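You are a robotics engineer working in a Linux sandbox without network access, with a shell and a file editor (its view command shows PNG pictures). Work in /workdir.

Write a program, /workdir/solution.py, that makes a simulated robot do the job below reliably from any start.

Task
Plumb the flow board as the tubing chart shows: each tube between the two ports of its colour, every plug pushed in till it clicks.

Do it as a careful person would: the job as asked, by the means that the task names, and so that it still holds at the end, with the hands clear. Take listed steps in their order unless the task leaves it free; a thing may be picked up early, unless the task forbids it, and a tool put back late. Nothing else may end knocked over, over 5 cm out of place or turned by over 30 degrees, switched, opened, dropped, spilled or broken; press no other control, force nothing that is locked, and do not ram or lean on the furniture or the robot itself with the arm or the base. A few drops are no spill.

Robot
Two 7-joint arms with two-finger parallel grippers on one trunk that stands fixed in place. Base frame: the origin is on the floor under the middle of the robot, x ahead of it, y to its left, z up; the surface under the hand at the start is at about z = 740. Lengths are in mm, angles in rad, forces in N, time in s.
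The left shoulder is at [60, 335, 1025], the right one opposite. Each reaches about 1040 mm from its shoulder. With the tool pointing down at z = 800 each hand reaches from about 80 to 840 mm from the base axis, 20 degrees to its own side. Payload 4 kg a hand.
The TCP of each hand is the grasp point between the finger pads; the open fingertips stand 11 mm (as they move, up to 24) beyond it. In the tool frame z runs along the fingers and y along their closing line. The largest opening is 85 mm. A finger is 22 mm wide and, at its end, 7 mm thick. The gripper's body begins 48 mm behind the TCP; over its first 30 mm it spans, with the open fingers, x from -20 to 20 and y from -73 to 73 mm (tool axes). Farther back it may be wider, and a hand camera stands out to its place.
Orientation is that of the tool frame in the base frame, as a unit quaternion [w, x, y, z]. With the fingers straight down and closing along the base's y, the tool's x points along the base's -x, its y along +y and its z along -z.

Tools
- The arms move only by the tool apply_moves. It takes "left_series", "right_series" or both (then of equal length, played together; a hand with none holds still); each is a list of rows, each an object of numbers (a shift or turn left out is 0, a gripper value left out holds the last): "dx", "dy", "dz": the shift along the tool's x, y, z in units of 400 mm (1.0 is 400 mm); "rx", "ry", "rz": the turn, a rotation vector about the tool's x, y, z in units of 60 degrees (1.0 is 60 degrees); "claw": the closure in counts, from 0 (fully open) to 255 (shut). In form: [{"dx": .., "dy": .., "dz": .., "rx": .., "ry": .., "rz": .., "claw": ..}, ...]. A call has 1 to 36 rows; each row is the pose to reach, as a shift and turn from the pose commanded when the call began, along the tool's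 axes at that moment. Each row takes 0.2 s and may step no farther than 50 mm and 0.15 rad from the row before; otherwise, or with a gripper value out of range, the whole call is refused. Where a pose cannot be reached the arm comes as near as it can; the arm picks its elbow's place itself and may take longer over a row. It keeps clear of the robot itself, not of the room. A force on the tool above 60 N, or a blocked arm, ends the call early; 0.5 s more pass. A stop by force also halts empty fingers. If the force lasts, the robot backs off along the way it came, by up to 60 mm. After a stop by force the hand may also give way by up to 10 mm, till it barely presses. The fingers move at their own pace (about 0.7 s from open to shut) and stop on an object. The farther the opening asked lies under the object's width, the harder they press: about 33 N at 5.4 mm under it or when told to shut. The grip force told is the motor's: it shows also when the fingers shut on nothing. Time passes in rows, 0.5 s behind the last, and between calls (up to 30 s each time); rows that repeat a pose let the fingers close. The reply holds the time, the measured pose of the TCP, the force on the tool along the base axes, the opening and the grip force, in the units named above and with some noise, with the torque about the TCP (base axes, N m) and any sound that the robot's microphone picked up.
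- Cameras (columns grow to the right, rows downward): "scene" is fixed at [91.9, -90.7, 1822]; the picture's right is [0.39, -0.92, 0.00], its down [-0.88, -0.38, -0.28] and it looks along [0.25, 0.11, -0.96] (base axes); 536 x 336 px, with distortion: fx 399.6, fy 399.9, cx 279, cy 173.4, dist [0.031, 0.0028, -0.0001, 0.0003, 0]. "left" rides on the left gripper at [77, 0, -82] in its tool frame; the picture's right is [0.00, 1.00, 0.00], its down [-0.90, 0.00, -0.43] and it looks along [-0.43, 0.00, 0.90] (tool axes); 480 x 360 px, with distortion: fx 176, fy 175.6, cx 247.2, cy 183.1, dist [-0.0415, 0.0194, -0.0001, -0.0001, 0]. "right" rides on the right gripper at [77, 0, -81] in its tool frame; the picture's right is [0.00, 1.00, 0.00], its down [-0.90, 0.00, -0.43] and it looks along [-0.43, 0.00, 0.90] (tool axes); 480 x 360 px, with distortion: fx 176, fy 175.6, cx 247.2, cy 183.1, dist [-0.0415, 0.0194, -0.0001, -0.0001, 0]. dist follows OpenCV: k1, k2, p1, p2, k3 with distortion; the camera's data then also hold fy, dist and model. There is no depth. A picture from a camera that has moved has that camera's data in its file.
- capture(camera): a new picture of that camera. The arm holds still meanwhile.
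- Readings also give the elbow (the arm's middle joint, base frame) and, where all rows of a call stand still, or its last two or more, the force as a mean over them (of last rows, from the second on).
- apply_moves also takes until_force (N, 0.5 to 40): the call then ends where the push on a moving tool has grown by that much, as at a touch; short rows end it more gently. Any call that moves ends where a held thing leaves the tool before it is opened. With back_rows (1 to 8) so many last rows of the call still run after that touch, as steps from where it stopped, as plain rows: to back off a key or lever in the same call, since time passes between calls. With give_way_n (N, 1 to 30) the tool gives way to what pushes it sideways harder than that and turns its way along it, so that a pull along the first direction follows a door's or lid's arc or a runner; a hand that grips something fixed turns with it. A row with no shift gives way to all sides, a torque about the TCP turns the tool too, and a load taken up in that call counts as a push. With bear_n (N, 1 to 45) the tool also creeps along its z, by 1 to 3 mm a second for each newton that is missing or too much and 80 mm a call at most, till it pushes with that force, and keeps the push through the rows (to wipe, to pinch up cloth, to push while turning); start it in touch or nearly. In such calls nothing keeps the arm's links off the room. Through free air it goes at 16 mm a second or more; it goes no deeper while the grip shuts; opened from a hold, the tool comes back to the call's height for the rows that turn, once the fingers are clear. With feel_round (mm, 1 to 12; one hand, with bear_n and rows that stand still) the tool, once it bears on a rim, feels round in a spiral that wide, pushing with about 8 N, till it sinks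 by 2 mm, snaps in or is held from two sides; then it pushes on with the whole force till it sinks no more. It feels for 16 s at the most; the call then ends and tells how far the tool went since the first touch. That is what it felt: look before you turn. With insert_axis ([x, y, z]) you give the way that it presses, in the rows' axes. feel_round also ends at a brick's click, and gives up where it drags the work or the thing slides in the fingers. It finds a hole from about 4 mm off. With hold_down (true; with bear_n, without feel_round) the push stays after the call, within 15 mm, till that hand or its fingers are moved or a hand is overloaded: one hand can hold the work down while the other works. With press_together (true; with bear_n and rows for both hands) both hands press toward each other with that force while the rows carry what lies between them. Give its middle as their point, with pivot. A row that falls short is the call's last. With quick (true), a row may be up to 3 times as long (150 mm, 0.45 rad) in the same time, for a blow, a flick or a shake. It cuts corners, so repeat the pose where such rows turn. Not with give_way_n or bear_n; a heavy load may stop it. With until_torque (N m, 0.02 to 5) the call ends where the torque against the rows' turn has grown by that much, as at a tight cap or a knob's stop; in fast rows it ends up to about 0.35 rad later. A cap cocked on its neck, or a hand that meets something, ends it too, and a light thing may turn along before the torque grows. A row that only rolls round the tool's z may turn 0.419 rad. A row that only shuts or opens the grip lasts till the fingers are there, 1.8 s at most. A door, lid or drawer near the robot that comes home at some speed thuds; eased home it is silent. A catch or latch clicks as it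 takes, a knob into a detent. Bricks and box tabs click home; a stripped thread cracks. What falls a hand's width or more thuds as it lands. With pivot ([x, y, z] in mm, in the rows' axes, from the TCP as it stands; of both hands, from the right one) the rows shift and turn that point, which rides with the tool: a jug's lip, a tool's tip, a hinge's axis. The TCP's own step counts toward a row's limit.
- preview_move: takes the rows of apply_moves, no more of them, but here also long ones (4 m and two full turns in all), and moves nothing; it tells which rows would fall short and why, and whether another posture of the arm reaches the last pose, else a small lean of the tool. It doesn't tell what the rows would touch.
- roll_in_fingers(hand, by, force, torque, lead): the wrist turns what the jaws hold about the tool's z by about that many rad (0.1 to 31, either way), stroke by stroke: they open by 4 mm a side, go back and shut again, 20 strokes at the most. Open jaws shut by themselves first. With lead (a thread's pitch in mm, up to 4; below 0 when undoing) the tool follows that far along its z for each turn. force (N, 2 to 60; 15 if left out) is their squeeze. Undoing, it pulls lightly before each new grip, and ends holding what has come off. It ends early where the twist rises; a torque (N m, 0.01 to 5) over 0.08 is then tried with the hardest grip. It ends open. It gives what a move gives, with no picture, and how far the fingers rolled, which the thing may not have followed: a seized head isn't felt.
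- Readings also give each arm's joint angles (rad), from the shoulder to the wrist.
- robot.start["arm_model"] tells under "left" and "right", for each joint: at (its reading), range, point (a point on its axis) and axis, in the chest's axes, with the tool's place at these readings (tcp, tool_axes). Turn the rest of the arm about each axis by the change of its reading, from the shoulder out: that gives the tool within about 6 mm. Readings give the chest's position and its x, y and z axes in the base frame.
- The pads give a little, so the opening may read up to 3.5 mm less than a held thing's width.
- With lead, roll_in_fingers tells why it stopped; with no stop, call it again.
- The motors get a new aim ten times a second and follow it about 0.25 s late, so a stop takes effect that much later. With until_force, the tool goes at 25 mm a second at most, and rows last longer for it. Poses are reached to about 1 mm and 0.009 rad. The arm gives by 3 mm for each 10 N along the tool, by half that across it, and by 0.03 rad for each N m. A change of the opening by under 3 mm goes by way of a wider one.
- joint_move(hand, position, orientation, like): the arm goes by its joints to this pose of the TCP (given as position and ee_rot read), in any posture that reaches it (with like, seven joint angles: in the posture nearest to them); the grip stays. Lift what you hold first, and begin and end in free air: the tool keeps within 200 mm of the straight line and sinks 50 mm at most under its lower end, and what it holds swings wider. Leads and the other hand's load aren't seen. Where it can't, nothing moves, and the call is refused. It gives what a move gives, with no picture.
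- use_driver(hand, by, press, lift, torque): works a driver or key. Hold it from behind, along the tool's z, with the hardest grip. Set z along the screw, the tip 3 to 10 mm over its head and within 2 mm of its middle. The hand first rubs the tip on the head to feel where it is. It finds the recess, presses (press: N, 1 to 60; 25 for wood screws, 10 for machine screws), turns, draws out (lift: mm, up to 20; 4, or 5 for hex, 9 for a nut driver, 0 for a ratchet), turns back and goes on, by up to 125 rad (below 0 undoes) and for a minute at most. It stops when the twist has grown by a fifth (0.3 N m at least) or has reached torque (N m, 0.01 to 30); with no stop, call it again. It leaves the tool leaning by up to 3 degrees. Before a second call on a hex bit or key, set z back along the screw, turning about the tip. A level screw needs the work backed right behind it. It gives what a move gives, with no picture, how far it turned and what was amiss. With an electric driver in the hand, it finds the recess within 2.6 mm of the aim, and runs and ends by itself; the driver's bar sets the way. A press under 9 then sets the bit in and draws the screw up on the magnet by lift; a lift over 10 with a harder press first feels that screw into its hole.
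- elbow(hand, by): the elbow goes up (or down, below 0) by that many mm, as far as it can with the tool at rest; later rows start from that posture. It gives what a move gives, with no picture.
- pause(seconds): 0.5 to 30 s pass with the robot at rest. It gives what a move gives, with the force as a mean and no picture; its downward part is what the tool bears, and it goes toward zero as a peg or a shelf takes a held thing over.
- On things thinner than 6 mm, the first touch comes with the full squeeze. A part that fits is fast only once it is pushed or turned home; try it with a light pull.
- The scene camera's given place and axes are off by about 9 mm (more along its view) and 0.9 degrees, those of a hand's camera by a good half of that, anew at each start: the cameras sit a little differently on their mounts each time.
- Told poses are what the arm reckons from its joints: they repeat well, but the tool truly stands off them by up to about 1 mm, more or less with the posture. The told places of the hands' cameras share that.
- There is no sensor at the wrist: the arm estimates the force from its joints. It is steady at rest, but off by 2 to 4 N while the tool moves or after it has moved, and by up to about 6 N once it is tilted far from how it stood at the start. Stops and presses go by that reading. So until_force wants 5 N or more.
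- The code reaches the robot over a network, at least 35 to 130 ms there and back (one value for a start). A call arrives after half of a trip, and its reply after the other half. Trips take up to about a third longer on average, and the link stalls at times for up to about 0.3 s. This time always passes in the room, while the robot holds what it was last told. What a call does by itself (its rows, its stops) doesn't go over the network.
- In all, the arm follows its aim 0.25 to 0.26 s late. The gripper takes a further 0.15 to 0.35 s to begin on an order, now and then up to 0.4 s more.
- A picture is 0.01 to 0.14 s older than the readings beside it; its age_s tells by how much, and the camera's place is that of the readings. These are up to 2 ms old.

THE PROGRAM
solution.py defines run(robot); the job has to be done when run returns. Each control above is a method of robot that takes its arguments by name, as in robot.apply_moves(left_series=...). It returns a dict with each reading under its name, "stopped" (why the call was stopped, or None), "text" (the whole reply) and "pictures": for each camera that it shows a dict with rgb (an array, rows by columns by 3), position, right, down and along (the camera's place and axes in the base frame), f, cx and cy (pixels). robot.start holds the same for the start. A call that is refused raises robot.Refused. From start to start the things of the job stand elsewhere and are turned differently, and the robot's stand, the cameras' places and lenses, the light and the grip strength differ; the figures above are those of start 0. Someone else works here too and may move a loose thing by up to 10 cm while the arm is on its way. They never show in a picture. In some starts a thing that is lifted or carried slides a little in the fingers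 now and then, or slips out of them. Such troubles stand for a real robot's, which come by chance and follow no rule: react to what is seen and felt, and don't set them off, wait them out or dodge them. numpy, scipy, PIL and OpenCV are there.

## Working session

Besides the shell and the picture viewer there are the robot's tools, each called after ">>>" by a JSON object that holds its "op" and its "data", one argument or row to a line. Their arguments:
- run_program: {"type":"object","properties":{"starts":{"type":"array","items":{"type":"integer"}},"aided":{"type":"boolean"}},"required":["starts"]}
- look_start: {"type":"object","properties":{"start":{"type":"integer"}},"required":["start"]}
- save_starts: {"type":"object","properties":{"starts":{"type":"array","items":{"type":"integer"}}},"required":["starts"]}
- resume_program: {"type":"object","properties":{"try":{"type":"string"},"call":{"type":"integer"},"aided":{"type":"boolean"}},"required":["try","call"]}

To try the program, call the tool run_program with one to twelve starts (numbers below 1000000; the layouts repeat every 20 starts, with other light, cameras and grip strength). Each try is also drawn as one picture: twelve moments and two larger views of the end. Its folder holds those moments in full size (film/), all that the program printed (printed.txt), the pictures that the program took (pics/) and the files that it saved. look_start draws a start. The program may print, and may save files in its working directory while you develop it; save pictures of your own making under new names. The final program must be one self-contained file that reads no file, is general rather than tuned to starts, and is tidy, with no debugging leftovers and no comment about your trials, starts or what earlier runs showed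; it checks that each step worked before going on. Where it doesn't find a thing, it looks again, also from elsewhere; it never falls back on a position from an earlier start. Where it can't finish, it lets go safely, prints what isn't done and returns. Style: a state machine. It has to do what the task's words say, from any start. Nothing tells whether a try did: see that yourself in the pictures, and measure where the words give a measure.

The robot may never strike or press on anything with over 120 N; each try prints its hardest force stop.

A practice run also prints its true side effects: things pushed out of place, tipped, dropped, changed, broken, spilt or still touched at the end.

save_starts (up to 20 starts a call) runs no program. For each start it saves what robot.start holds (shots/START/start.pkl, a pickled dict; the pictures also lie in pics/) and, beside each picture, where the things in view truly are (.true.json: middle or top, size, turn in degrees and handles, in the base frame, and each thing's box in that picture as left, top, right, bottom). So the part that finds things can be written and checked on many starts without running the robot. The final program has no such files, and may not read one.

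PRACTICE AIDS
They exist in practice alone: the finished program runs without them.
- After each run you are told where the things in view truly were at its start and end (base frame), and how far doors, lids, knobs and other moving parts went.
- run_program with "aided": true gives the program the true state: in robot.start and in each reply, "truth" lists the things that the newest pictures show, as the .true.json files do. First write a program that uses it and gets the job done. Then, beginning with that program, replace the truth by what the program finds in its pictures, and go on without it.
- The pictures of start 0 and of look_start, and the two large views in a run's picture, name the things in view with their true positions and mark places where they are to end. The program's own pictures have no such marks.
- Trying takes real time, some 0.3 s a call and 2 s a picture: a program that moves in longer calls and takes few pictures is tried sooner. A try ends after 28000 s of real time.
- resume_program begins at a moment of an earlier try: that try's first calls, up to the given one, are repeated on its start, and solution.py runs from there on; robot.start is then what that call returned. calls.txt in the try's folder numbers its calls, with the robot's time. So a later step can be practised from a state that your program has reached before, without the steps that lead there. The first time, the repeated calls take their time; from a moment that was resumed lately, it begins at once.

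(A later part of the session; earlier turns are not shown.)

View /workdir/v/a.png

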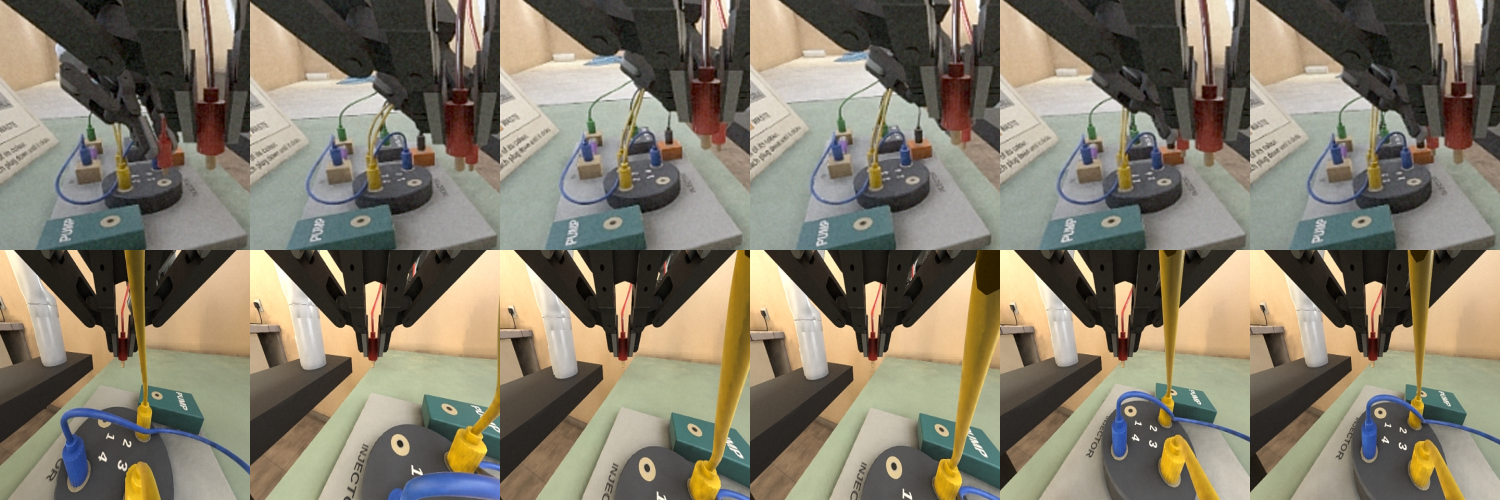

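```bash
cd /workdir && ls && wc -l src/*.py && cat src/d_job.py
```

```text
cand.py
dev
final_v10.py
final_v11.py
final_v12.py
final_v13.py
final_v14.py
final_v15.py
final_v6.py
final_v7.py
final_v8.py
final_v9.py
lg.sh
mk.py
mont.py
pics
runs
sec.sh
shots
solution.py
src
src_v1
src_v10
src_v11
src_v12
src_v13
src_v14
src_v15
src_v2
src_v3
src_v4
src_v5
src_v6
src_v6b
src_v7
src_v8
src_v9
start0
t.py
t2.py
tl.sh
tr.py
v
  213 src/a_model.py
  424 src/b_vision.py
  220 src/c_robot.py
  670 src/d_job.py
 1527 total


# ---------------------------------------------------------------- the job

PARK_Z, PARK_ASIDE = 1070.0, 290.0
RAISED_Z = 1200.0  # from this height, a tube hangs clear of the board
BENCH_HALF = 590.0
CARRY_STEP, PAIR_STEP = 26.0, 13.0
# Ways to take a lying plug: the camera toward its tip (1) or its tube (-1), the hand's lean,
# the plug's place between the pads, and a bonus. The first way leaves the plug ready.
WAYS = [(1, -48, (-1.5, 0, 25), 0.3), (-1, 0, (-2, 0, 19), 0.06), (-1, 25, (0.5, 0, 22), 0.04),
        (1, 0, (2, 0, 19), 0.02), (-1, -25, (-3, 0, 21), 0.0)]
# Where room is short, the fingers go nearer to the tip, nearer to the neck or on the tube, at a cost.
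SHIFTS = {0: 0.0, 9: 0.35, -9: 0.5, -30: 0.6}
# A hanging plug is taken at this height, with this place between the pads and this slant.
CATCH_Z, CATCH_POINT, CATCH_SLANT = 975.0, (4.0, 0.0, 20.2), 40.0
PORT_HEADING = 70.0
# How far the arm is asked to go beyond where it is held up; it pushes with about 3 N a mm.
LIGHT, GENTLE, FIRM = 3.3, 4.5, 8.0
SNAG_FORCES = (6, 10, 40)  # N; a hand that is held back tries every way out before it pulls harder
SETBACKS_PER_TUBE = 12


class State(Enum):
    FIND_BOARD = auto()
    CALIBRATE = auto()
    READ_CHART = auto()
    CHOOSE_TUBE = auto()
    PICK_UP = auto()
    CATCH = auto()
    SWAP = auto()
    PLUG_IN = auto()
    CHECK = auto()
    RECOVER = auto()
    SEEK_BOARD = auto()
    UNPLUG = auto()
    PRESS_AGAIN = auto()
    PUT_DOWN = auto()
    FINISH = auto()
    DONE = auto()


@dataclass
class Grasp:
    plug: Plug
    way: tuple
    shift: float
    merit: float = 0.0

    def pose(self, hand, above=0.0):
        sense, lean, point, _ = self.way
        heading = hand.side * 40 + wrapped(heading_of(sense * self.plug.axis) - hand.side * 40)
        return pose(self.plug.middle + self.shift * self.plug.axis + above * UP, heading, lean, point)


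def catch_pose(plug, heading):
    """The pose for taking a plug that points down, with the gripper clear of its tube."""
    ahead, aside, up = plug.axis @ turn(UP, heading)
    roll, tilt = np.degrees([np.arctan2(aside, -up), np.arcsin(-ahead)])
    lean = min(CATCH_SLANT + max(tilt, 0), CATCH_SLANT + tilt + 7, 65)
    return pose(plug.middle, heading, lean, CATCH_POINT, np.clip(roll, -35, 35))


def port_pose(hand, place):
    """The pose at which the held plug stands upright with its tip at a place."""
    return pose(place, hand.side * PORT_HEADING, hand.slant, hand.plug.tip)


class Job:
    """The state machine: each state is the method of its name, which returns the next state."""

    def __init__(self, robot):
        self.rig = Rig(robot)
        self.hands = self.rig.hands
        self.board = self.chart = self.routes = self.colour = self.failed = None
        self.seated = set()
        self.setbacks = Counter()  # by tube, and by tube and state
        self.pushes = Counter()  # by port
        self.missed = []  # places at which taking a plug has been tried
        self.hang_z = CATCH_Z
        self.board_sought = False
        self.pops_answered = 0

    def step(self, state):
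        try:
            return getattr(self, state.name.lower())()
        except (Setback, ValueError, cv2.error) as setback:
            print(f"{state.name.lower()} ({self.colour or 'setting up'}): {setback}")
        self.failed = state
        self.setbacks.update([self.colour, (self.colour, state)])
        return State.RECOVER if self.setbacks[self.colour] < SETBACKS_PER_TUBE + 3 else State.FINISH

    def plumbed(self, colour):
        return bool(self.routes) and self.seated.issuperset(self.routes[colour])

    @property
    def waiting(self):
        """The tubes that are neither plumbed nor given up."""
        return [colour for colour in COLOURS if not self.plumbed(colour) and self.setbacks[colour] < SETBACKS_PER_TUBE]

    def next_for_tube(self):
        """The state that brings the tube in work on, from how its two plugs are now."""
        seated = len(self.seated.intersection(self.routes[self.colour]))
        held = sum(hand.plug is not None for hand in self.hands)
        if seated == 2:
            return State.CHOOSE_TUBE
        if seated + sum(hand.ready for hand in self.hands) == 2:
            return State.PLUG_IN
        return State.UNPLUG if seated else (State.PICK_UP, State.CATCH, State.SWAP)[held]

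    def parking(self, hand, ahead=0.0, aside=PARK_ASIDE, z=PARK_Z, heading=0.0, lean=0.0):
        """A pose that is easy for the arm, at about this distance from the board's middle."""
        x, y, _ = self.board.origin
        return hand.eased(pose(np.array([x + ahead, y + hand.side * aside, z]), heading, lean))

    def park(self, *hands):
        up = {hand: hand.eased(shifted(hand.pose, UP * max(0, 1000 - hand.position[2]))) for hand in hands}
        self.rig.move(up, {hand: self.parking(hand) for hand in hands})
        for hand in hands:
            if hand.twisted or abs(hand.joints[2]) > 0.4:
                with contextlib.suppress(Setback):
                    self.rig.straighten(hand, self.parking(hand))

    def loop_middles(self):
        """For each seated tube, the point between the necks of its plugs."""
        return [np.mean([seated_plug(self.board, name).middle for name in self.routes[colour]], axis=0) - NECK[0] * UP
                for colour in COLOURS if self.plumbed(colour)]

    def withdraw(self, hand, swerve=False):
        """Let go and get clear: straight back, or in a way that sheds a loop from a knuckle or the camera."""
        rig = self.rig
        rig.grip(hand, max(hand.width, AJAR))
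        if hand.position[2] >= 1040:
            return
        back, aside, outward = -hand.axes[:, 2], hand.side * LEFT, level(hand.heading)
        start = shifted(hand.pose, 40 * back)
        straight = [60 * back, 40 * aside + 80 * UP]
        off_knuckle = [30 * AHEAD + 20 * UP, 110 * UP, 70 * aside]
        off_camera = [15 * UP - 105 * outward, 120 * UP, 105 * outward + 70 * aside]
        ways = (off_knuckle, off_camera, straight) if swerve else (straight, off_camera, off_knuckle)
        for force, steps in itertools.product(SNAG_FORCES, ways):
            *way, end = (shifted(start, shift) for shift in np.cumsum(steps, axis=0))
            rig.move({hand: start}, step=20, touching=True)
            if rig.move(*({hand: goal} for goal in (*way, hand.eased(end))), step=30, touching=True, until_force=force):
                return
            say("snag", force, len(steps), hand.position - start[:3], rig.look(hand).focal)
        raise Setback(f"the {hand.name} hand is caught")

    def overviews(self):
        """Both hands' views of the table, from one pair of places after the other."""
        self.park(*self.hands)
        for ahead, aside, heading in ((0, PARK_ASIDE, 0), (-20, 110, 60), (0, 430, 30), (90, 200, 0)):
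            lookouts = {hand: self.parking(hand, ahead, aside, heading=hand.side * heading) for hand in self.hands}
            self.rig.move(lookouts, widths=dict.fromkeys(self.hands, OPEN), hold=2)
            views = {hand: self.rig.look(hand) for hand in self.hands}
            if aside == PARK_ASIDE:
                self.follow_board(list(views.values()))
            yield views

    def follow_board(self, views):
        """Take up the board's new place if the views show that it has been moved."""
        here = (*self.board.origin[:2], self.board.yaw)
        guesses = here + lattice(np.arange(-110, 111, 20), np.arange(-110, 111, 20), np.arange(-25, 26, 10))
        seen, quality = find_pattern(views, False, guesses, leeway=(10, 10, 0, 4))
        _, quality_here = find_pattern(views, False, [here], leeway=np.zeros(4))
        moved = max(np.linalg.norm(port_place(seen, name) - port_place(self.board, name)) for name in PORTS)
        say("follow", seen.origin, seen.yaw, quality, quality_here / quality, moved)
        if quality > 0.42 and quality_here < 0.8 * quality:
            print(f"The board has moved by up to {moved:.0f} mm.")
            for hand in self.hands:
                self.board = hand.board = Frame(*seen.origin[:2], hand.board.origin[2], seen.yaw)

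    # -- getting to know the place

    def find_board(self):
        rig = self.rig
        guesses = lattice(np.arange(240, 621, 20), np.arange(-300, 301, 20), np.arange(-120, -59, 12))
        for ahead, aside in ((430, 330), (350, 140), (540, 140)):
            views = [View(rig.capture("scene"))] + [rig.look(hand) for hand in self.hands]
            fits = [find_pattern(some, False, guesses) for some in (views, views[1:])]  # an arm may block the scene
            board, quality = max(fits, key=lambda fit: fit[1])
            say("board", board.origin, board.yaw, quality)
            rig.move({hand: shifted(hand.pose, UP * (PARK_Z - hand.position[2])) for hand in self.hands})
            if quality > 0.45:
                self.board = board
                return State.CALIBRATE
            rig.move({hand: pose(np.array([ahead, hand.side * aside, PARK_Z]), 0) for hand in self.hands})
        raise Setback("the board isn't to be seen")

    def calibrate(self):
        for hand in self.hands:
            self.rig.straighten(hand, self.parking(hand))
        for hand in self.hands:
            sightings, colours = [], []
            for heading, lean, distance, aside in ((0, 0, 200, 0), (-50, 0, 130, 0), (35, 25, 110, 0),
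                                                   (65, 25, 100, -20), (100, 25, 100, 30), (65, 0, 70, 60)):
                target = self.board.to_base([-hand.side * aside, 0, 0])
                target[2] = TABLE_Z + PORT_TOP
                self.rig.move({hand: pose(target, hand.side * heading, lean, (30, 0, distance))}, hold=2)
                view = self.rig.look(hand)
                seen, _ = find_pattern([view], False, [(*self.board.origin[:2], self.board.yaw)])
                rings = find_rings(view, seen)
                if len(rings) >= 3:
                    sightings.append((view, rings))
                    colours.append(plate_colour(view, seen))
            self.park(hand)
            if len(sightings) < 4:
                raise Setback(f"the {hand.name} camera doesn't see the ports")
            board, mount, error = calibrate(sightings, self.board)
            say("calibrated", board.origin, board.yaw, mount[:3], np.degrees(mount[3:]), error, len(sightings))
            if error > 0.3:
                raise Setback(f"the {hand.name} camera's views of the ports don't agree")
            grey = np.median(colours, axis=0)
            hand.mount, hand.gains = mount, hand.gains * grey.mean() / grey
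            self.board = hand.board = board
        return State.READ_CHART

    def read_chart(self):
        x, y, _ = self.board.origin
        guesses = lattice(x + np.arange(110, 360, 20), y + np.arange(-300, 301, 20), np.arange(-126, -53, 12))
        for aside, hand in itertools.product((0, 130), self.hands):
            self.rig.move({hand: self.parking(hand, 70, aside, 1050, lean=-48)}, hold=1)
            view = self.rig.look(hand)
            self.park(hand)
            self.chart, quality = find_pattern([view], True, guesses)
            self.routes = read_chart(view, self.chart) if quality > 0.5 else None
            say("chart", self.chart.origin, self.chart.yaw, quality, self.routes)
            if self.routes:
                return State.CHOOSE_TUBE
        raise Setback("the chart can't be read")

    def choose_tube(self):
        """Work from the board's near right to its far left; a tube that can't be got waits for the rest."""
        if self.popped or not self.waiting:
            return State.CHECK
        in_order = sorted(self.waiting, key=lambda colour: sum(v - u for u, v in map(PORTS.get, self.routes[colour])))
        self.colour = min(in_order, key=lambda colour: self.setbacks[colour, State.PICK_UP] // 3)
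        return self.next_for_tube()

    # -- taking a tube from where it lies

    def room(self, goal):
        """How many mm, up to 16, the hand keeps from the board and the chart in a pose."""
        points = goal[:3] + hand_points(NARROW) @ tool_axes(*goal[3:]).T
        by_board, by_chart = self.board.to_local(points), self.chart.to_local(points)
        if np.abs(points[:, 1] - self.board.origin[1]).max() > BENCH_HALF:
            return 0
        heights = (np.maximum(board_height(by_board, gap, self.seated), chart_height(by_chart, 2 * gap + 6))
                   for gap in range(0, 16, 2))
        return 2 * sum(np.all(height <= np.maximum(by_board[:, 2], 0)) for height in heights)

    def among_loops(self, goal):
        """How many mm the hand reaches, in a pose, into the room that the seated tubes may take."""
        points = goal[:3] + hand_points(WIDE) @ tool_axes(*goal[3:]).T
        return max([0] + [LOOP_REACH - np.linalg.norm(points - middle, axis=1).min()
                          for middle in self.loop_middles()])

    def cleared(self, hand, goal, way):
        """An easy pose, shifted along a way till the hand can hook no seated tube."""
        while self.among_loops(hand.eased(goal)):
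            goal = shifted(goal, 10 * way)
        return hand.eased(goal)

    def approach(self, hand, grasp):
        """The poses on the way to just above a plug; the hand turns before it leans, or its wrist would flip."""
        near = grasp.pose(hand, 55)
        return self.cleared(hand, pose(grasp.plug.middle + 150 * UP, near[3]), UP + hand.side * LEFT), near

    def grasps(self, hand, view, plugs):
        """The grasps on these plugs that have room, the most promising first."""
        found = []
        for plug, (shift, cost) in itertools.product(plugs, SHIFTS.items()):
            misses = sum(plug.distance(place) < 22 for place in self.missed)
            merit = min(plug.score, 0.7) - cost - 0.5 * crowding(view, plug, shift) - 0.3 * misses
            for way in WAYS:
                grasp = Grasp(plug, way, shift)
                if room := self.room(grasp.pose(hand)):
                    bonus = way[3] * (-0.2 if misses % 2 else 0.2 if shift else 1)
                    grasp.merit = merit + bonus - 0.6 / room - 0.005 * self.among_loops(grasp.pose(hand))
                    found.append(grasp)
        say("choices", [(p.middle.round(), p.score.round(2)) for p in plugs], [(g.plug.middle.round(), g.way[:2], g.shift, round(g.merit, 2)) for g in sorted(found, key=lambda grasp: -grasp.merit)[:1]])
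        return sorted(found, key=lambda grasp: -grasp.merit)

    def sighted_plugs(self):
< truncated lines 334-431 >
...ug:
                raise Setback("the tube slipped from the hand that held it up")
            plug = find_hanging(views, self.colour, place)
            say("hanging", plug, place)
            if plug and plug.score > 0.36 and plug.distance(place) < 60:
                return plug, views
            if plug and plug.score > 0.3:
                place = plug.middle
        raise Setback("the hanging plug isn't to be seen")

    def catch(self):
        rig = self.rig
        holder = next(hand for hand in self.hands if hand.plug)
        hand, high = rig.other(holder), self.hanging_pose(holder)
        if holder.twisted and holder.position[2] > CATCH_Z:
            raised = pose(np.append(holder.position[:2], RAISED_Z), np.clip(holder.heading, -90, 90))
            with contextlib.suppress(Setback):
                rig.straighten(holder, holder.eased(raised))
        aside = np.clip(holder.position[1] - high[1], -220, 220)
        detour = [{holder: holder.eased(shifted(high, aside * LEFT))}] if abs(aside) > 60 else []
        rig.move(*detour, {holder: high}, step=CARRY_STEP)
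        place = self.catch_place(holder)
        for heading in hand.side * np.array([85, 50, 105]):
            plug, views = self.sight_hanging(hand, place)
            goal = catch_pose(plug, heading)
            outside = shifted(goal, 40 * level(heading))
            rig.move({hand: outside}, {hand: goal}, widths={hand: 45}, step=20, hold=1)
            views.append(rig.look(hand))
            now = fit_plug(views[2:], self.colour, plug, SHIFTED)
            across = np.linalg.norm(np.cross(now.middle - plug.middle, unit(plug.middle - views[2].position)))
            say("now", plug, now, across, now.distance(plug.middle))
            if now.score > 0.45 and across < 3 and now.distance(plug.middle) < 9:
                break
            rig.move({hand: outside})
            place = plug.middle
        else:
            raise Setback("the hanging plug doesn't stay between the fingers")
        rig.grip(hand, 26)
        rig.take(hand, sharpen_plug(views, plug, FREE))
        say("held", hand.plug, hand.ready)
        self.hang_z = plug.middle[2]
        say(rig.look(hand).focal)
        if not hand.ready:
            raise Setback(f"the plug sits askew in the {hand.name} hand")
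        return self.next_for_tube()

    def swap(self):
        """The hand with the better hold goes up, and the other lets its plug hang."""
        rig = self.rig
        giver, keeper = sorted(self.hands, key=lambda hand: (hand.ready, hand.on_plug, -hand.position[2]))
        low = np.append(self.catch_place(keeper)[:2], max(self.hang_z, CATCH_Z) + 60) + giver.side * 55 * LEFT
        lean = np.copysign(35, giver.slant)
        rig.move({keeper: self.hanging_pose(keeper), giver: pose(low, giver.heading, lean, giver.plug.middle)},
                 step=PAIR_STEP)
        rig.grip(giver, 50)
        away = shifted(giver.pose, -50 * giver.axes[:, 2])
        rig.move({giver: away}, {giver: shifted(away, giver.side * 90 * LEFT)}, step=CARRY_STEP)
        return self.next_for_tube()

    # -- plugging in

    def port_of(self, hand):
        """The port of the tube in work that lies on this hand's side."""
        return sorted(self.routes[self.colour], key=PORTS.get)[self.hands.index(hand)]

    def plug_in(self):
        """The right hand goes first, so that the left one tips the loop away from the free ports."""
        rig = self.rig
        hand = [hand for hand in self.hands if hand.ready][-1]
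        name = self.port_of(hand)
        port = port_place(hand.board, name)
        self.come_down(hand, port)
        if not (self.sight_ports(hand, port) or self.board_sought):
            return State.SEEK_BOARD
        port, self.board_sought = port_place(hand.board, name), False
        if self.pushes[name]:
            self.sweep(hand, port, hand.heading + (130, 180, 230, 0)[self.pushes[name] % 4])
        self.pushes[name] += 1
        snaps = rig.heard["snap"]
        try:
            self.push_home(hand, port, 5 if self.pushes[name] % 2 else 9, snaps)
        finally:
            if rig.heard["snap"] > snaps:
                self.seated.add(name)
        if name not in self.seated:
            rig.nudge(hand, 40 * UP, step=10)
            hand.ready = self.pushes[name] % 2 == 1
            raise Setback(f"the plug didn't click in the port '{name}'")
        self.withdraw(hand, swerve=self.beside_loops(hand))
        return self.next_for_tube()

    def come_down(self, hand, port):
        """Bring the held plug to just above a port; a hand with the tube's other end follows."""
        followers = [other for other in self.hands if other.ready and other is not hand]
        top = 150 if followers and np.linalg.norm(hand.tip - port) > 60 else 70
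        way = [(0, top), (0, 25)]
        if any(np.linalg.norm((middle - LOOP_LEAN * AHEAD - port)[:2]) < 40 for middle in self.loop_middles()):
            # From beyond the port, the loop that leans over it goes under the sloping fingers, not under their tips.
            way = [(60, top), (60, 25), (0, 25)]
        self.rig.move(*({hand: port_pose(hand, port + height * UP - hand.side * beyond * LEFT),
                         **{other: port_pose(other, port + (height + 50) * UP + other.side * 165 * LEFT)
                            for other in followers}}
                        for beyond, height in way), step=PAIR_STEP, hold=1)

    def beside_loops(self, hand):
        """Whether the hand's way back leads along loops, all on the near side, that a knuckle could catch."""
        loops = np.reshape(self.loop_middles(), (-1, 3)) - hand.position
        return np.any(loops @ level(hand.heading) > 0) and np.all(loops @ AHEAD < -20)

    def plugs_in_view(self, hand, view):
        """The ports in which a view shows the plug that was seated there."""
        return {name for colour, names in self.routes.items() for name in self.seated.intersection(names)
                if shows_plug(view, colour, seated_plug(hand.board, name))}

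    def sight_ports(self, hand, port):
        """Whether the hand sees a free port or seated plugs; its frame of the board follows the free ports."""
        view = self.rig.look(hand)
        rings = {name: place for name, place in find_rings(view, hand.board, reach=20).items()
                 if name not in self.seated and np.linalg.norm(place - port) < 115}
        say("rings", {name: place - port_place(hand.board, name) for name, place in rings.items()})
        if rings and min(np.linalg.norm(place - port_place(hand.board, name)) for name, place in rings.items()) > 1.8:
            hand.board = aligned(hand.board, rings)
        return bool(rings) or len(self.plugs_in_view(hand, view)) >= 2

    def sweep(self, hand, port, heading):
        """Brush aside, with the plug's tip, any tube that lies over the port."""
        way = ((-16, 25), (-16, 3), (22, 3), (0, 8))
        self.rig.move(*({hand: port_pose(hand, port + out * level(heading) + up * UP)} for out, up in way),
                      step=8, touching=True, until_force=12)

    def push_home(self, hand, port, search, snaps):
        """Push the plug in; if there is no new click, feel round for the hole as far as `search`."""
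        rig = self.rig
        above = {hand: port_pose(hand, port + 3 * UP)}
        for _ in range(2):
            rig.move(above, step=5, hold=1, touching=True, until_force=12)
        say("above", hand.tip - port)
        self.press(hand, port, GENTLE, snaps)
        if rig.heard["snap"] == snaps:
            say(rig.look(hand).focal)
            rig.move({hand: port_pose(hand, port + (max(hand.tip[2] - port[2], 0) + 3) * UP)}, touching=True)
            rig.nudge(hand, 0 * UP, hold=3, bear_n=12, feel_round=search, insert_axis=hand.plug.axis.tolist())
            say("felt", hand.tip - port)
            self.press(hand, port, FIRM, snaps)

    def press(self, hand, port, limit, snaps):
        """Push down till the plug doesn't yield: firmly once its tip is in, lightly after the click."""
        rig, aim = self.rig, hand.position[2]
        while hand.position[2] - aim <= limit and port[2] - hand.tip[2] < 18:
            rig.nudge(hand, -3.5 * UP, step=2)
            aim -= 3.5
            say("press", hand.tip - port, hand.position[2] - aim)
            if rig.heard["snap"] > snaps:
                limit = LIGHT
            elif port[2] - hand.tip[2] > 2.5:
                limit = FIRM
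        say("pushed", hand.tip - port, rig.heard["snap"] - snaps)
        rig.nudge(hand, max(hand.position[2] - aim - 1, 0) * UP)

    @property
    def popped(self):
        """Whether a plug that counts as seated has been heard to pop, with nothing done about it yet."""
        heard = self.rig.heard
        return len(self.seated) > heard["snap"] - heard["pop"] and heard["pop"] > self.pops_answered

    def check(self):
        """See that every plug still stands in its port."""
        unseen = set(self.seated)
        for views in self.overviews():
            for hand, view in views.items():
                unseen -= self.plugs_in_view(hand, view)
            if not unseen:
                return State.PRESS_AGAIN if self.popped else State.CHOOSE_TUBE if self.waiting else State.FINISH
        print(f"check: no plug is to be seen in {', '.join(sorted(unseen))}")
        self.seated -= unseen
        self.setbacks.update({colour: 3 for colour, names in self.routes.items() if unseen.intersection(names)})
        return State.CHOOSE_TUBE

    # -- when something has gone wrong

    def recover(self):
        """Get the empty hands clear, and start afresh where a step keeps failing."""
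        if not self.routes:
            return State.FIND_BOARD if self.setbacks[None] < 3 else State.FINISH
        if self.setbacks[self.colour, State.CHECK] >= 3:
            return State.FINISH
        for hand in self.hands:
            if not hand.plug:
                self.withdraw(hand)
                if self.failed is State.RECOVER:
                    self.rig.straighten(hand, self.parking(hand))
                self.park(hand)
        if not any(hand.plug for hand in self.hands):
            return State.CHOOSE_TUBE
        repeated = (self.failed in (State.CATCH, State.SWAP, State.UNPLUG)
                    and self.setbacks[self.colour, self.failed] % 2 == 0)
        if repeated or self.setbacks[self.colour] >= SETBACKS_PER_TUBE:
            return State.PUT_DOWN
        return self.next_for_tube()

    def seek_board(self):
        """Look for the board from above: with the empty hand, or with both while they hold the tube."""
        lookers = [hand for hand in self.hands if not hand.plug]
        if lookers:
            self.park(*lookers)
        else:
            lookers = self.hands
            self.rig.move({hand: shifted(hand.pose, 130 * UP) for hand in lookers},
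                          {hand: self.parking(hand, 0, 90, heading=hand.side * 50) for hand in lookers},
                          step=PAIR_STEP, hold=1)
        self.follow_board([self.rig.look(hand) for hand in lookers])
        self.board_sought = True
        return State.PLUG_IN

    def take_seated(self, hand):
        """Take the plug in this hand's port; the fingers come down shut, so that no loop gets between them."""
        rig, plug = self.rig, seated_plug(hand.board, self.port_of(hand))
        heading = hand.side * (PORT_HEADING + (0, 25, -25)[self.setbacks[self.colour, State.UNPLUG] % 3])
        goal = catch_pose(plug, heading)
        outside = shifted(goal, 30 * level(heading) + 20 * UP)
        rig.move({hand: shifted(outside, 40 * level(heading) + 160 * UP)}, {hand: outside}, widths={hand: SHUT})
        rig.grip(hand, AJAR)
        for _ in range(2):
            rig.move({hand: goal}, step=5, touching=True, until_force=12)
        say(rig.look(hand).focal)
        rig.take(hand, plug)

    def unplug(self):
        """Draw the tube's seated plug out again, so that its other plug can be taken anew."""
        rig = self.rig
        hand = next(hand for hand in self.hands if self.port_of(hand) in self.seated)
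        other, port = rig.other(hand), port_place(self.board, self.port_of(hand))
        if other.plug:
            rig.move({other: port_pose(other, port + 80 * UP + other.side * 160 * LEFT)}, step=PAIR_STEP)
        else:
            next(self.overviews())
        self.take_seated(hand)
        rig.nudge(hand, 20 * UP, step=4)
        self.seated.remove(self.port_of(hand))
        rig.move({holder: shifted(holder.pose, 130 * UP) for holder in self.hands if holder.plug}, step=PAIR_STEP)
        say(rig.look(hand).focal)
        return self.next_for_tube()

    def press_again(self):
        """A plug has popped but still stands in its port: push on one after the other till it clicks."""
        for self.colour, hand in itertools.product(COLOURS, self.hands):
            if self.popped and self.port_of(hand) in self.seated:
                with contextlib.suppress(Setback):
                    self.take_seated(hand)
                    self.press(hand, port_place(hand.board, self.port_of(hand)), FIRM, self.rig.heard["snap"])
                self.withdraw(hand, swerve=self.beside_loops(hand))
                self.park(hand)
        self.pops_answered = self.rig.heard["pop"]
        return State.CHECK

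    def put_down(self):
        """Let go of the tube: where it is if one end is seated, else on the table beside the board."""
        rig = self.rig
        holders = sorted((hand for hand in self.hands if hand.plug), key=lambda hand: hand.position[2])
        for hand in holders:
            if hand is holders[-1] and not self.seated.intersection(self.routes[self.colour]):
                heading = np.copysign(90, hand.heading)
                way = ((PARK_ASIDE, RAISED_Z), (PARK_ASIDE, PARK_Z), (430, TABLE_Z + 50))
                rig.move({hand: hand.eased(shifted(hand.pose, max(RAISED_Z - hand.position[2], 0) * UP))},
                         *({hand: self.parking(hand, 0, aside, z, heading)} for aside, z in way), step=CARRY_STEP)
                self.missed.append(np.append(hand.position[:2], TABLE_Z))
            self.withdraw(hand)
            self.park(hand)
        return State.CHOOSE_TUBE

    def finish(self):
        for hand in self.hands if self.board else ():
            try:
                if hand.plug:
                    self.rig.nudge(hand, min(TABLE_Z + 100 - hand.position[2], 0) * UP, until_force=SNAG_FORCES[0])
                self.withdraw(hand)
                self.park(hand)
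            except Setback as setback:
                print(f"finish: {setback}")
        undone = [colour for colour in COLOURS if not self.plumbed(colour)]
        print(f"Not plumbed: {', '.join(undone)}." if undone else "All tubes are plumbed as the chart shows.")
        return State.DONE


def run(robot):
    job = Job(robot)
    state = State.FIND_BOARD
    while state is not State.DONE:
        state = job.step(state)
```

```bash
cd /workdir && cat src/c_robot.py && sed -n 330,435p src/d_job.py
```

```text
# ---------------------------------------------------------------- the robot

OPEN, WIDE, AJAR, NARROW, SHUT = 85.0, 60.0, 30.0, 23.0, 0.0
PAD_CORNER = np.array([11.0, 0.0, 24.0])
ROW_SHIFT, ROW_TURN, ROWS_PER_CALL = 42.0, 7.5, 22
SWING_ROWS = 5  # a hanging tube's period; moves that are smoothed over it don't set it swinging
SHOULDER = np.array([60.0, 335.0, 1025.0])
UPPER_ARM, FOREARM, WRIST, WRIST_REACH = 420.0, 315.0, 310.0, (290.0, 640.0)
ELBOW_OUT = 65.0  # nearer to the shoulder's axis than this, the elbow starts to wander round it


class Setback(Exception):
    """A step didn't work out."""


def pose(place, heading, lean=0.0, point=(0, 0, 0), roll=0.0):
    """The pose (TCP, heading, roll, lean) that brings a point of the tool frame to `place`."""
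    return np.array([*(place - tool_axes(heading, roll, lean) @ point), heading, roll, lean])


def shifted(goal, shift):
    return goal + np.append(shift, (0, 0, 0))


class Hand:
    """One arm's readings, its camera's calibration and what it holds."""

    def __init__(self, name, side):
        self.name, self.side = name, side
        self.heading = 0.0
        self.mount, self.gains = np.zeros(6), np.ones(3)
        self.board = None  # the board's frame as this arm reckons it
        self.plug = None  # the held plug, in the tool frame
        self.ready = False  # whether that plug is held so that it can be pushed in

    def read(self, reply):
        if f"{self.name}_position" not in reply:
            return
        self.position = np.array(reply[f"{self.name}_position"])
        self.axes = Rotation.from_quat(np.roll(reply[f"{self.name}_ee_rot"], -1)).as_matrix()
        self.width, self.joints = reply[f"{self.name}_width"], reply[f"{self.name}_joint angles"]
        heading, self.roll, self.lean = Rotation.from_matrix(self.axes @ FINGERS_DOWN).as_euler("ZXY", True)
        self.heading += wrapped(heading - self.heading)
        self.ready = self.ready and self.on_plug
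        if not (self.on_plug or self.on_tube):
            self.plug = None

    @property
    def pose(self):
        return pose(self.position, self.heading, self.lean, roll=self.roll)

    @property
    def on_plug(self):
        return -3.5 < self.width - 2 * BODY[2] < 1.5

    @property
    def on_tube(self):
        return 1 < self.width <= 2 * BODY[2] - 3.5

    @property
    def flipped(self):
        """Whether the wrist is bent backward."""
        return self.joints[5] < 0

    @property
    def twisted(self):
        """Whether the elbow has swung far round or the wrist has flipped."""
        return abs(self.joints[2]) > 1.5 or self.flipped

    @property
    def tip(self):
        return self.position + self.axes @ self.plug.tip

    @property
    def slant(self):
        """The lean at which the held plug points straight down."""
        return np.degrees(np.arctan2(self.plug.axis[0], self.plug.axis[2]))

    def hold(self, plug):
        """Note that the hand has this plug; the pads centre it and turn it into their plane."""
        flat = np.array([1, 0, 1])
        self.plug = Plug((plug.middle - self.position) @ self.axes * flat, unit(plug.axis @ self.axes * flat))
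        pads_end = (PAD_CORNER - self.plug.middle) @ self.plug.axis
        self.ready = self.on_plug and 5 < self.slant < 55 and 2 < pads_end < BODY[1]

    def wrist(self, goal):
        """Where the wrist is in a pose, from the shoulder."""
        return goal[:3] - WRIST * tool_axes(*goal[3:])[:, 2] - SHOULDER * (1, self.side, 1)

    def eased(self, goal):
        """A pose, shifted so that the wrist is neither too near the shoulder nor too far from it."""
        wrist = self.wrist(goal)
        out = np.linalg.norm(wrist[:2])
        near, far = np.sqrt(np.maximum(np.square(WRIST_REACH) - wrist[2] ** 2, 0))
        near = max(near, ELBOW_OUT + np.sqrt(max(FOREARM ** 2 - (UPPER_ARM - wrist[2]) ** 2, 0)))
        return shifted(goal, (np.clip(out, near, far) - out) * level(heading_of(wrist)))

    def row(self, goal, width):
        """The row of apply_moves that leads from here to a pose."""
        shift = (goal[:3] - self.position) @ self.axes / 400
        twist = Rotation.from_matrix(self.axes.T @ tool_axes(*goal[3:])).as_rotvec(degrees=True) / 60
        row = dict(zip(("dx", "dy", "dz", "rx", "ry", "rz"), map(float, (*shift, *twist))))
        return row if width is None else {**row, "claw": claw(width)}


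def claw(width):
    return round(255 * max(1 - width / OPEN, 0))


class Rig:
    """The robot's controls, in poses of the base frame."""

    def __init__(self, robot):
        self.robot = robot
        self.hands = (Hand("left", 1), Hand("right", -1))
        self.heard = Counter()
        for hand in self.hands:
            hand.read(robot.start)

    def other(self, hand):
        return self.hands[hand is self.hands[0]]

    def call(self, control, **arguments):
        try:
            reply = getattr(self.robot, control)(**arguments)
        except self.robot.Refused as refusal:
            raise Setback(f"{control} was refused: {refusal}") from refusal
        self.heard.update(re.findall(r"\w+", str(reply.get("heard"))))
        for hand in self.hands:
            hand.read(reply)
        return reply

    def capture(self, camera):
        return self.call("capture", camera=camera)["pictures"][camera]

    def look(self, hand):
        return View(self.capture(hand.name), hand.mount, hand.gains, (hand.position, hand.axes, hand.width))

    def move(self, *legs, widths=None, step=ROW_SHIFT, hold=0, touching=False, **options):
        """Go through the legs, each {hand: pose}; unless `touching`, the hands have to arrive. Was the way free?"""
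        rows = [{hand: hand.pose for leg in legs for hand in leg}]
        holders = {hand: hand.width for hand in rows[0] if hand.plug}
        for leg in legs:
            start = rows[-1]
            ways = {hand: leg.get(hand, start[hand]) - start[hand] for hand in start}
            count = 1 + int(max(max(np.linalg.norm(way[:3]) / step, np.linalg.norm(way[3:]) / ROW_TURN)
                                for way in ways.values()))
            rows += [{hand: start[hand] + ways[hand] * (k + 1) / count for hand in start} for k in range(count)]
        if holders and not touching:
            padded = rows[:1] * (SWING_ROWS - 1) + rows + rows[-1:] * (SWING_ROWS - 1)
            rows = [{hand: np.mean([row[hand] for row in padded[k:k + SWING_ROWS]], axis=0) for hand in rows[0]}
                    for k in range(len(rows) + SWING_ROWS - 1)]
        rows = rows[1:] + rows[-1:] * hold
        for first in range(0, len(rows), ROWS_PER_CALL):
            part = rows[first:first + ROWS_PER_CALL]
            series = {f"{hand.name}_series": [hand.row(row[hand], (widths or {}).get(hand)) for row in part]
                      for hand in part[0]}
            stop = self.call("apply_moves", **series, **options)["stopped"] or ""
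            self.check_holds(holders, stop)
            for hand, goal in part[-1].items():
                if not touching and (stop or np.abs(hand.pose - goal).max() > 8):
                    raise Setback(f"the {hand.name} hand didn't arrive: {stop or 'out of reach'}")
            if "force" in stop:
                return False
        return True

    def check_holds(self, widths, stop):
        """See that the hands still hold their plugs. A loose one is let go: squeezed on, it would shoot out."""
        for hand in self.hands:
            if f"({hand.name} hand): the held thing left" in stop:
                self.grip(hand, AJAR)
            if hand in widths and (not hand.plug or hand.width < widths[hand] - 3):
                raise Setback(f"the plug slipped from the {hand.name} hand")

    def nudge(self, hand, shift, **options):
        """Shift the hand's aim, whether or not the hand can follow."""
        self.move({hand: shifted(hand.pose, shift)}, touching=True, **options)

    def grip(self, hand, width):
        self.call("apply_moves", **{f"{hand.name}_series": [{"claw": claw(width)}]})

    def take(self, hand, plug, by_tube=False):
        self.grip(hand, SHUT)
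        if not (hand.on_plug or by_tube and hand.on_tube):
            raise Setback(f"the {hand.name} hand shut to {hand.width} mm, not on a plug")
        hand.hold(plug)

    def reaches(self, hand, *goals):
        """Whether the arm can go through these poses."""
        way = np.vstack([np.linspace(a, b, 5)[1:] for a, b in itertools.pairwise((hand.pose, *goals))])
        series = {f"{hand.name}_series": [hand.row(row, None) for row in way]}
        return "fall short" not in self.call("preview_move", **series)["text"]

    def bend_wrist(self, hand, *bends):
        """Swing the tool round the wrist through these turns (rad): with the wrist's bend, and across it."""
        along = level(-hand.side * np.degrees(hand.joints[6]) - 90)
        legs = (np.linspace(a, b, 2 + int(np.hypot(*np.subtract(b, a)) / 0.14))[1:]
                for a, b in itertools.pairwise(((0, 0), *bends)))
        turns = np.degrees(np.vstack(list(legs)) @ (along, np.cross(UP, along)))
        rows = [dict(zip(("rx", "ry", "rz"), map(float, twist / 60))) for twist in turns]
        self.call("apply_moves", **{f"{hand.name}_series": rows}, pivot=[0, 0, -WRIST])

    def unflip(self, hand):
        """Bend the wrist right through its straight place, and bring the tool back round the side."""
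        aside = np.copysign(0.5, -hand.side * hand.joints[4])
        for bend in (-0.2, 0.4):
            self.bend_wrist(hand, (bend - hand.joints[5], 0))
        self.bend_wrist(hand, (-0.2, aside), (-0.8, aside), (-1.3, 0))

    def straighten(self, hand, goal):
        """Bring the hand to a pose by its joints, so that the elbow is up and the wrist unwound."""
        if hand.flipped:
            self.unflip(hand)
        quaternion = np.roll(Rotation.from_matrix(tool_axes(*goal[3:])).as_quat(), 1)
        swing, twist = -hand.side * np.radians([heading_of(hand.wrist(goal)), goal[3]])
        self.call("joint_move", hand=hand.name, position=goal[:3].tolist(), orientation=quaternion.tolist(),
                  like=[float(swing), 0.25, 0.0, 1.5, 0.0, 1.4, float(twist - swing)])
        hand.heading = wrapped(hand.heading)
        for hand, place in self.sighted_plugs():
            if grasp := self.look_closely(hand, place):
                break
            self.missed.append(place)
            self.park(hand)
        else:
            raise Setback("no plug of this tube can be got at")
        plug, goal = grasp.plug, grasp.pose(hand)
        self.missed.append(plug.middle)
        goal[3] = hand.heading + wrapped(goal[3] - hand.heading)
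        rig.move({hand: shifted(goal, 30 * UP)}, widths={hand: NARROW}, hold=3)
        rig.move({hand: goal}, touching=True, until_force=10)
        rig.take(hand, plug, by_tube=grasp.shift < NECK[0])
        say("held", hand.plug, hand.ready)
        high = pose(plug.middle + 340 * UP - 50 * plug.axis, np.clip(hand.heading, -130, 130))
        rig.move({hand: shifted(hand.pose, 60 * UP)}, {hand: hand.eased(high)}, step=CARRY_STEP)
        say(rig.look(hand).focal)
        return self.next_for_tube()

    # -- getting both plugs ready

    def catch_place(self, holder):
        return np.array([np.clip(self.board.origin[0] + 20, 405, 430), holder.side * 50, CATCH_Z])

    def hanging_pose(self, hand):
        """The pose at which the held tube arches toward the other hand, down to the catch place."""
        if hand.slant > 0:
            heading, lean, aside = hand.side * 90, np.clip(hand.slant - 27, 12, 30), 42
        else:
            heading, lean, aside = -hand.side * 90, -25, -52
        drop = np.interp(abs(hand.slant - lean), (0, 27, 65, 90), (235, 264, 283, 295)) - 25 * hand.on_tube
        return pose(self.catch_place(hand) + aside * level(heading) + drop * UP, heading, lean, hand.plug.middle)

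    def wait_till_still(self, hand):
        """A view of the hanging tube at rest."""
        view = self.rig.look(hand)
        for seconds in (0.7, 2.2, 0.7, 4.2, 0.7, 6.2, 0.7, 8.2, 0.7):
            self.rig.call("pause", seconds=seconds)
            before, view = view, self.rig.look(hand)
            if not stirred(before, view, self.colour):
                break
        return view

    def sight_hanging(self, hand, place):
        """The plug that hangs near a place, and the two views that show it."""
        for *headings, above in ((55, 105, 25), (40, 88, 55), (70, 115, 5)):
            first, second = (pose(place + 70 * level(heading) + above * UP, heading, CATCH_SLANT, CATCH_POINT)
                             for heading in hand.side * np.array(headings))
            self.rig.move({hand: shifted(first, hand.side * 70 * LEFT)}, {hand: first}, widths={hand: OPEN}, hold=3)
            views = [self.wait_till_still(hand)]
            self.rig.move({hand: second}, hold=1)
            views.append(self.rig.look(hand))
            if not self.rig.other(hand).plug:
                raise Setback("the tube slipped from the hand that held it up")
            plug = find_hanging(views, self.colour, place)
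            say("hanging", plug, place)
            if plug and plug.score > 0.36 and plug.distance(place) < 60:
                return plug, views
            if plug and plug.score > 0.3:
                place = plug.middle
        raise Setback("the hanging plug isn't to be seen")

    def catch(self):
        rig = self.rig
        holder = next(hand for hand in self.hands if hand.plug)
        hand, high = rig.other(holder), self.hanging_pose(holder)
        if holder.twisted and holder.position[2] > CATCH_Z:
            raised = pose(np.append(holder.position[:2], RAISED_Z), np.clip(holder.heading, -90, 90))
            with contextlib.suppress(Setback):
                rig.straighten(holder, holder.eased(raised))
        aside = np.clip(holder.position[1] - high[1], -220, 220)
        detour = [{holder: holder.eased(shifted(high, aside * LEFT))}] if abs(aside) > 60 else []
        rig.move(*detour, {holder: high}, step=CARRY_STEP)
        place = self.catch_place(holder)
        for heading in hand.side * np.array([85, 50, 105]):
            plug, views = self.sight_hanging(hand, place)
            goal = catch_pose(plug, heading)
            outside = shifted(goal, 40 * level(heading))
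            rig.move({hand: outside}, {hand: goal}, widths={hand: 45}, step=20, hold=1)
            views.append(rig.look(hand))
            now = fit_plug(views[2:], self.colour, plug, SHIFTED)
            across = np.linalg.norm(np.cross(now.middle - plug.middle, unit(plug.middle - views[2].position)))
            say("now", plug, now, across, now.distance(plug.middle))
            if now.score > 0.45 and across < 3 and now.distance(plug.middle) < 9:
                break
            rig.move({hand: outside})
            place = plug.middle
        else:
            raise Setback("the hanging plug doesn't stay between the fingers")
        rig.grip(hand, 26)
        rig.take(hand, sharpen_plug(views, plug, FREE))
        say("held", hand.plug, hand.ready)
        self.hang_z = plug.middle[2]
        say(rig.look(hand).focal)
        if not hand.ready:
            raise Setback(f"the plug sits askew in the {hand.name} hand")
        return self.next_for_tube()

    def swap(self):
        """The hand with the better hold goes up, and the other lets its plug hang."""
        rig = self.rig
        giver, keeper = sorted(self.hands, key=lambda hand: (hand.ready, hand.on_plug, -hand.position[2]))
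        low = np.append(self.catch_place(keeper)[:2], max(self.hang_z, CATCH_Z) + 60) + giver.side * 55 * LEFT
        lean = np.copysign(35, giver.slant)
        rig.move({keeper: self.hanging_pose(keeper), giver: pose(low, giver.heading, lean, giver.plug.middle)},
                 step=PAIR_STEP)
```

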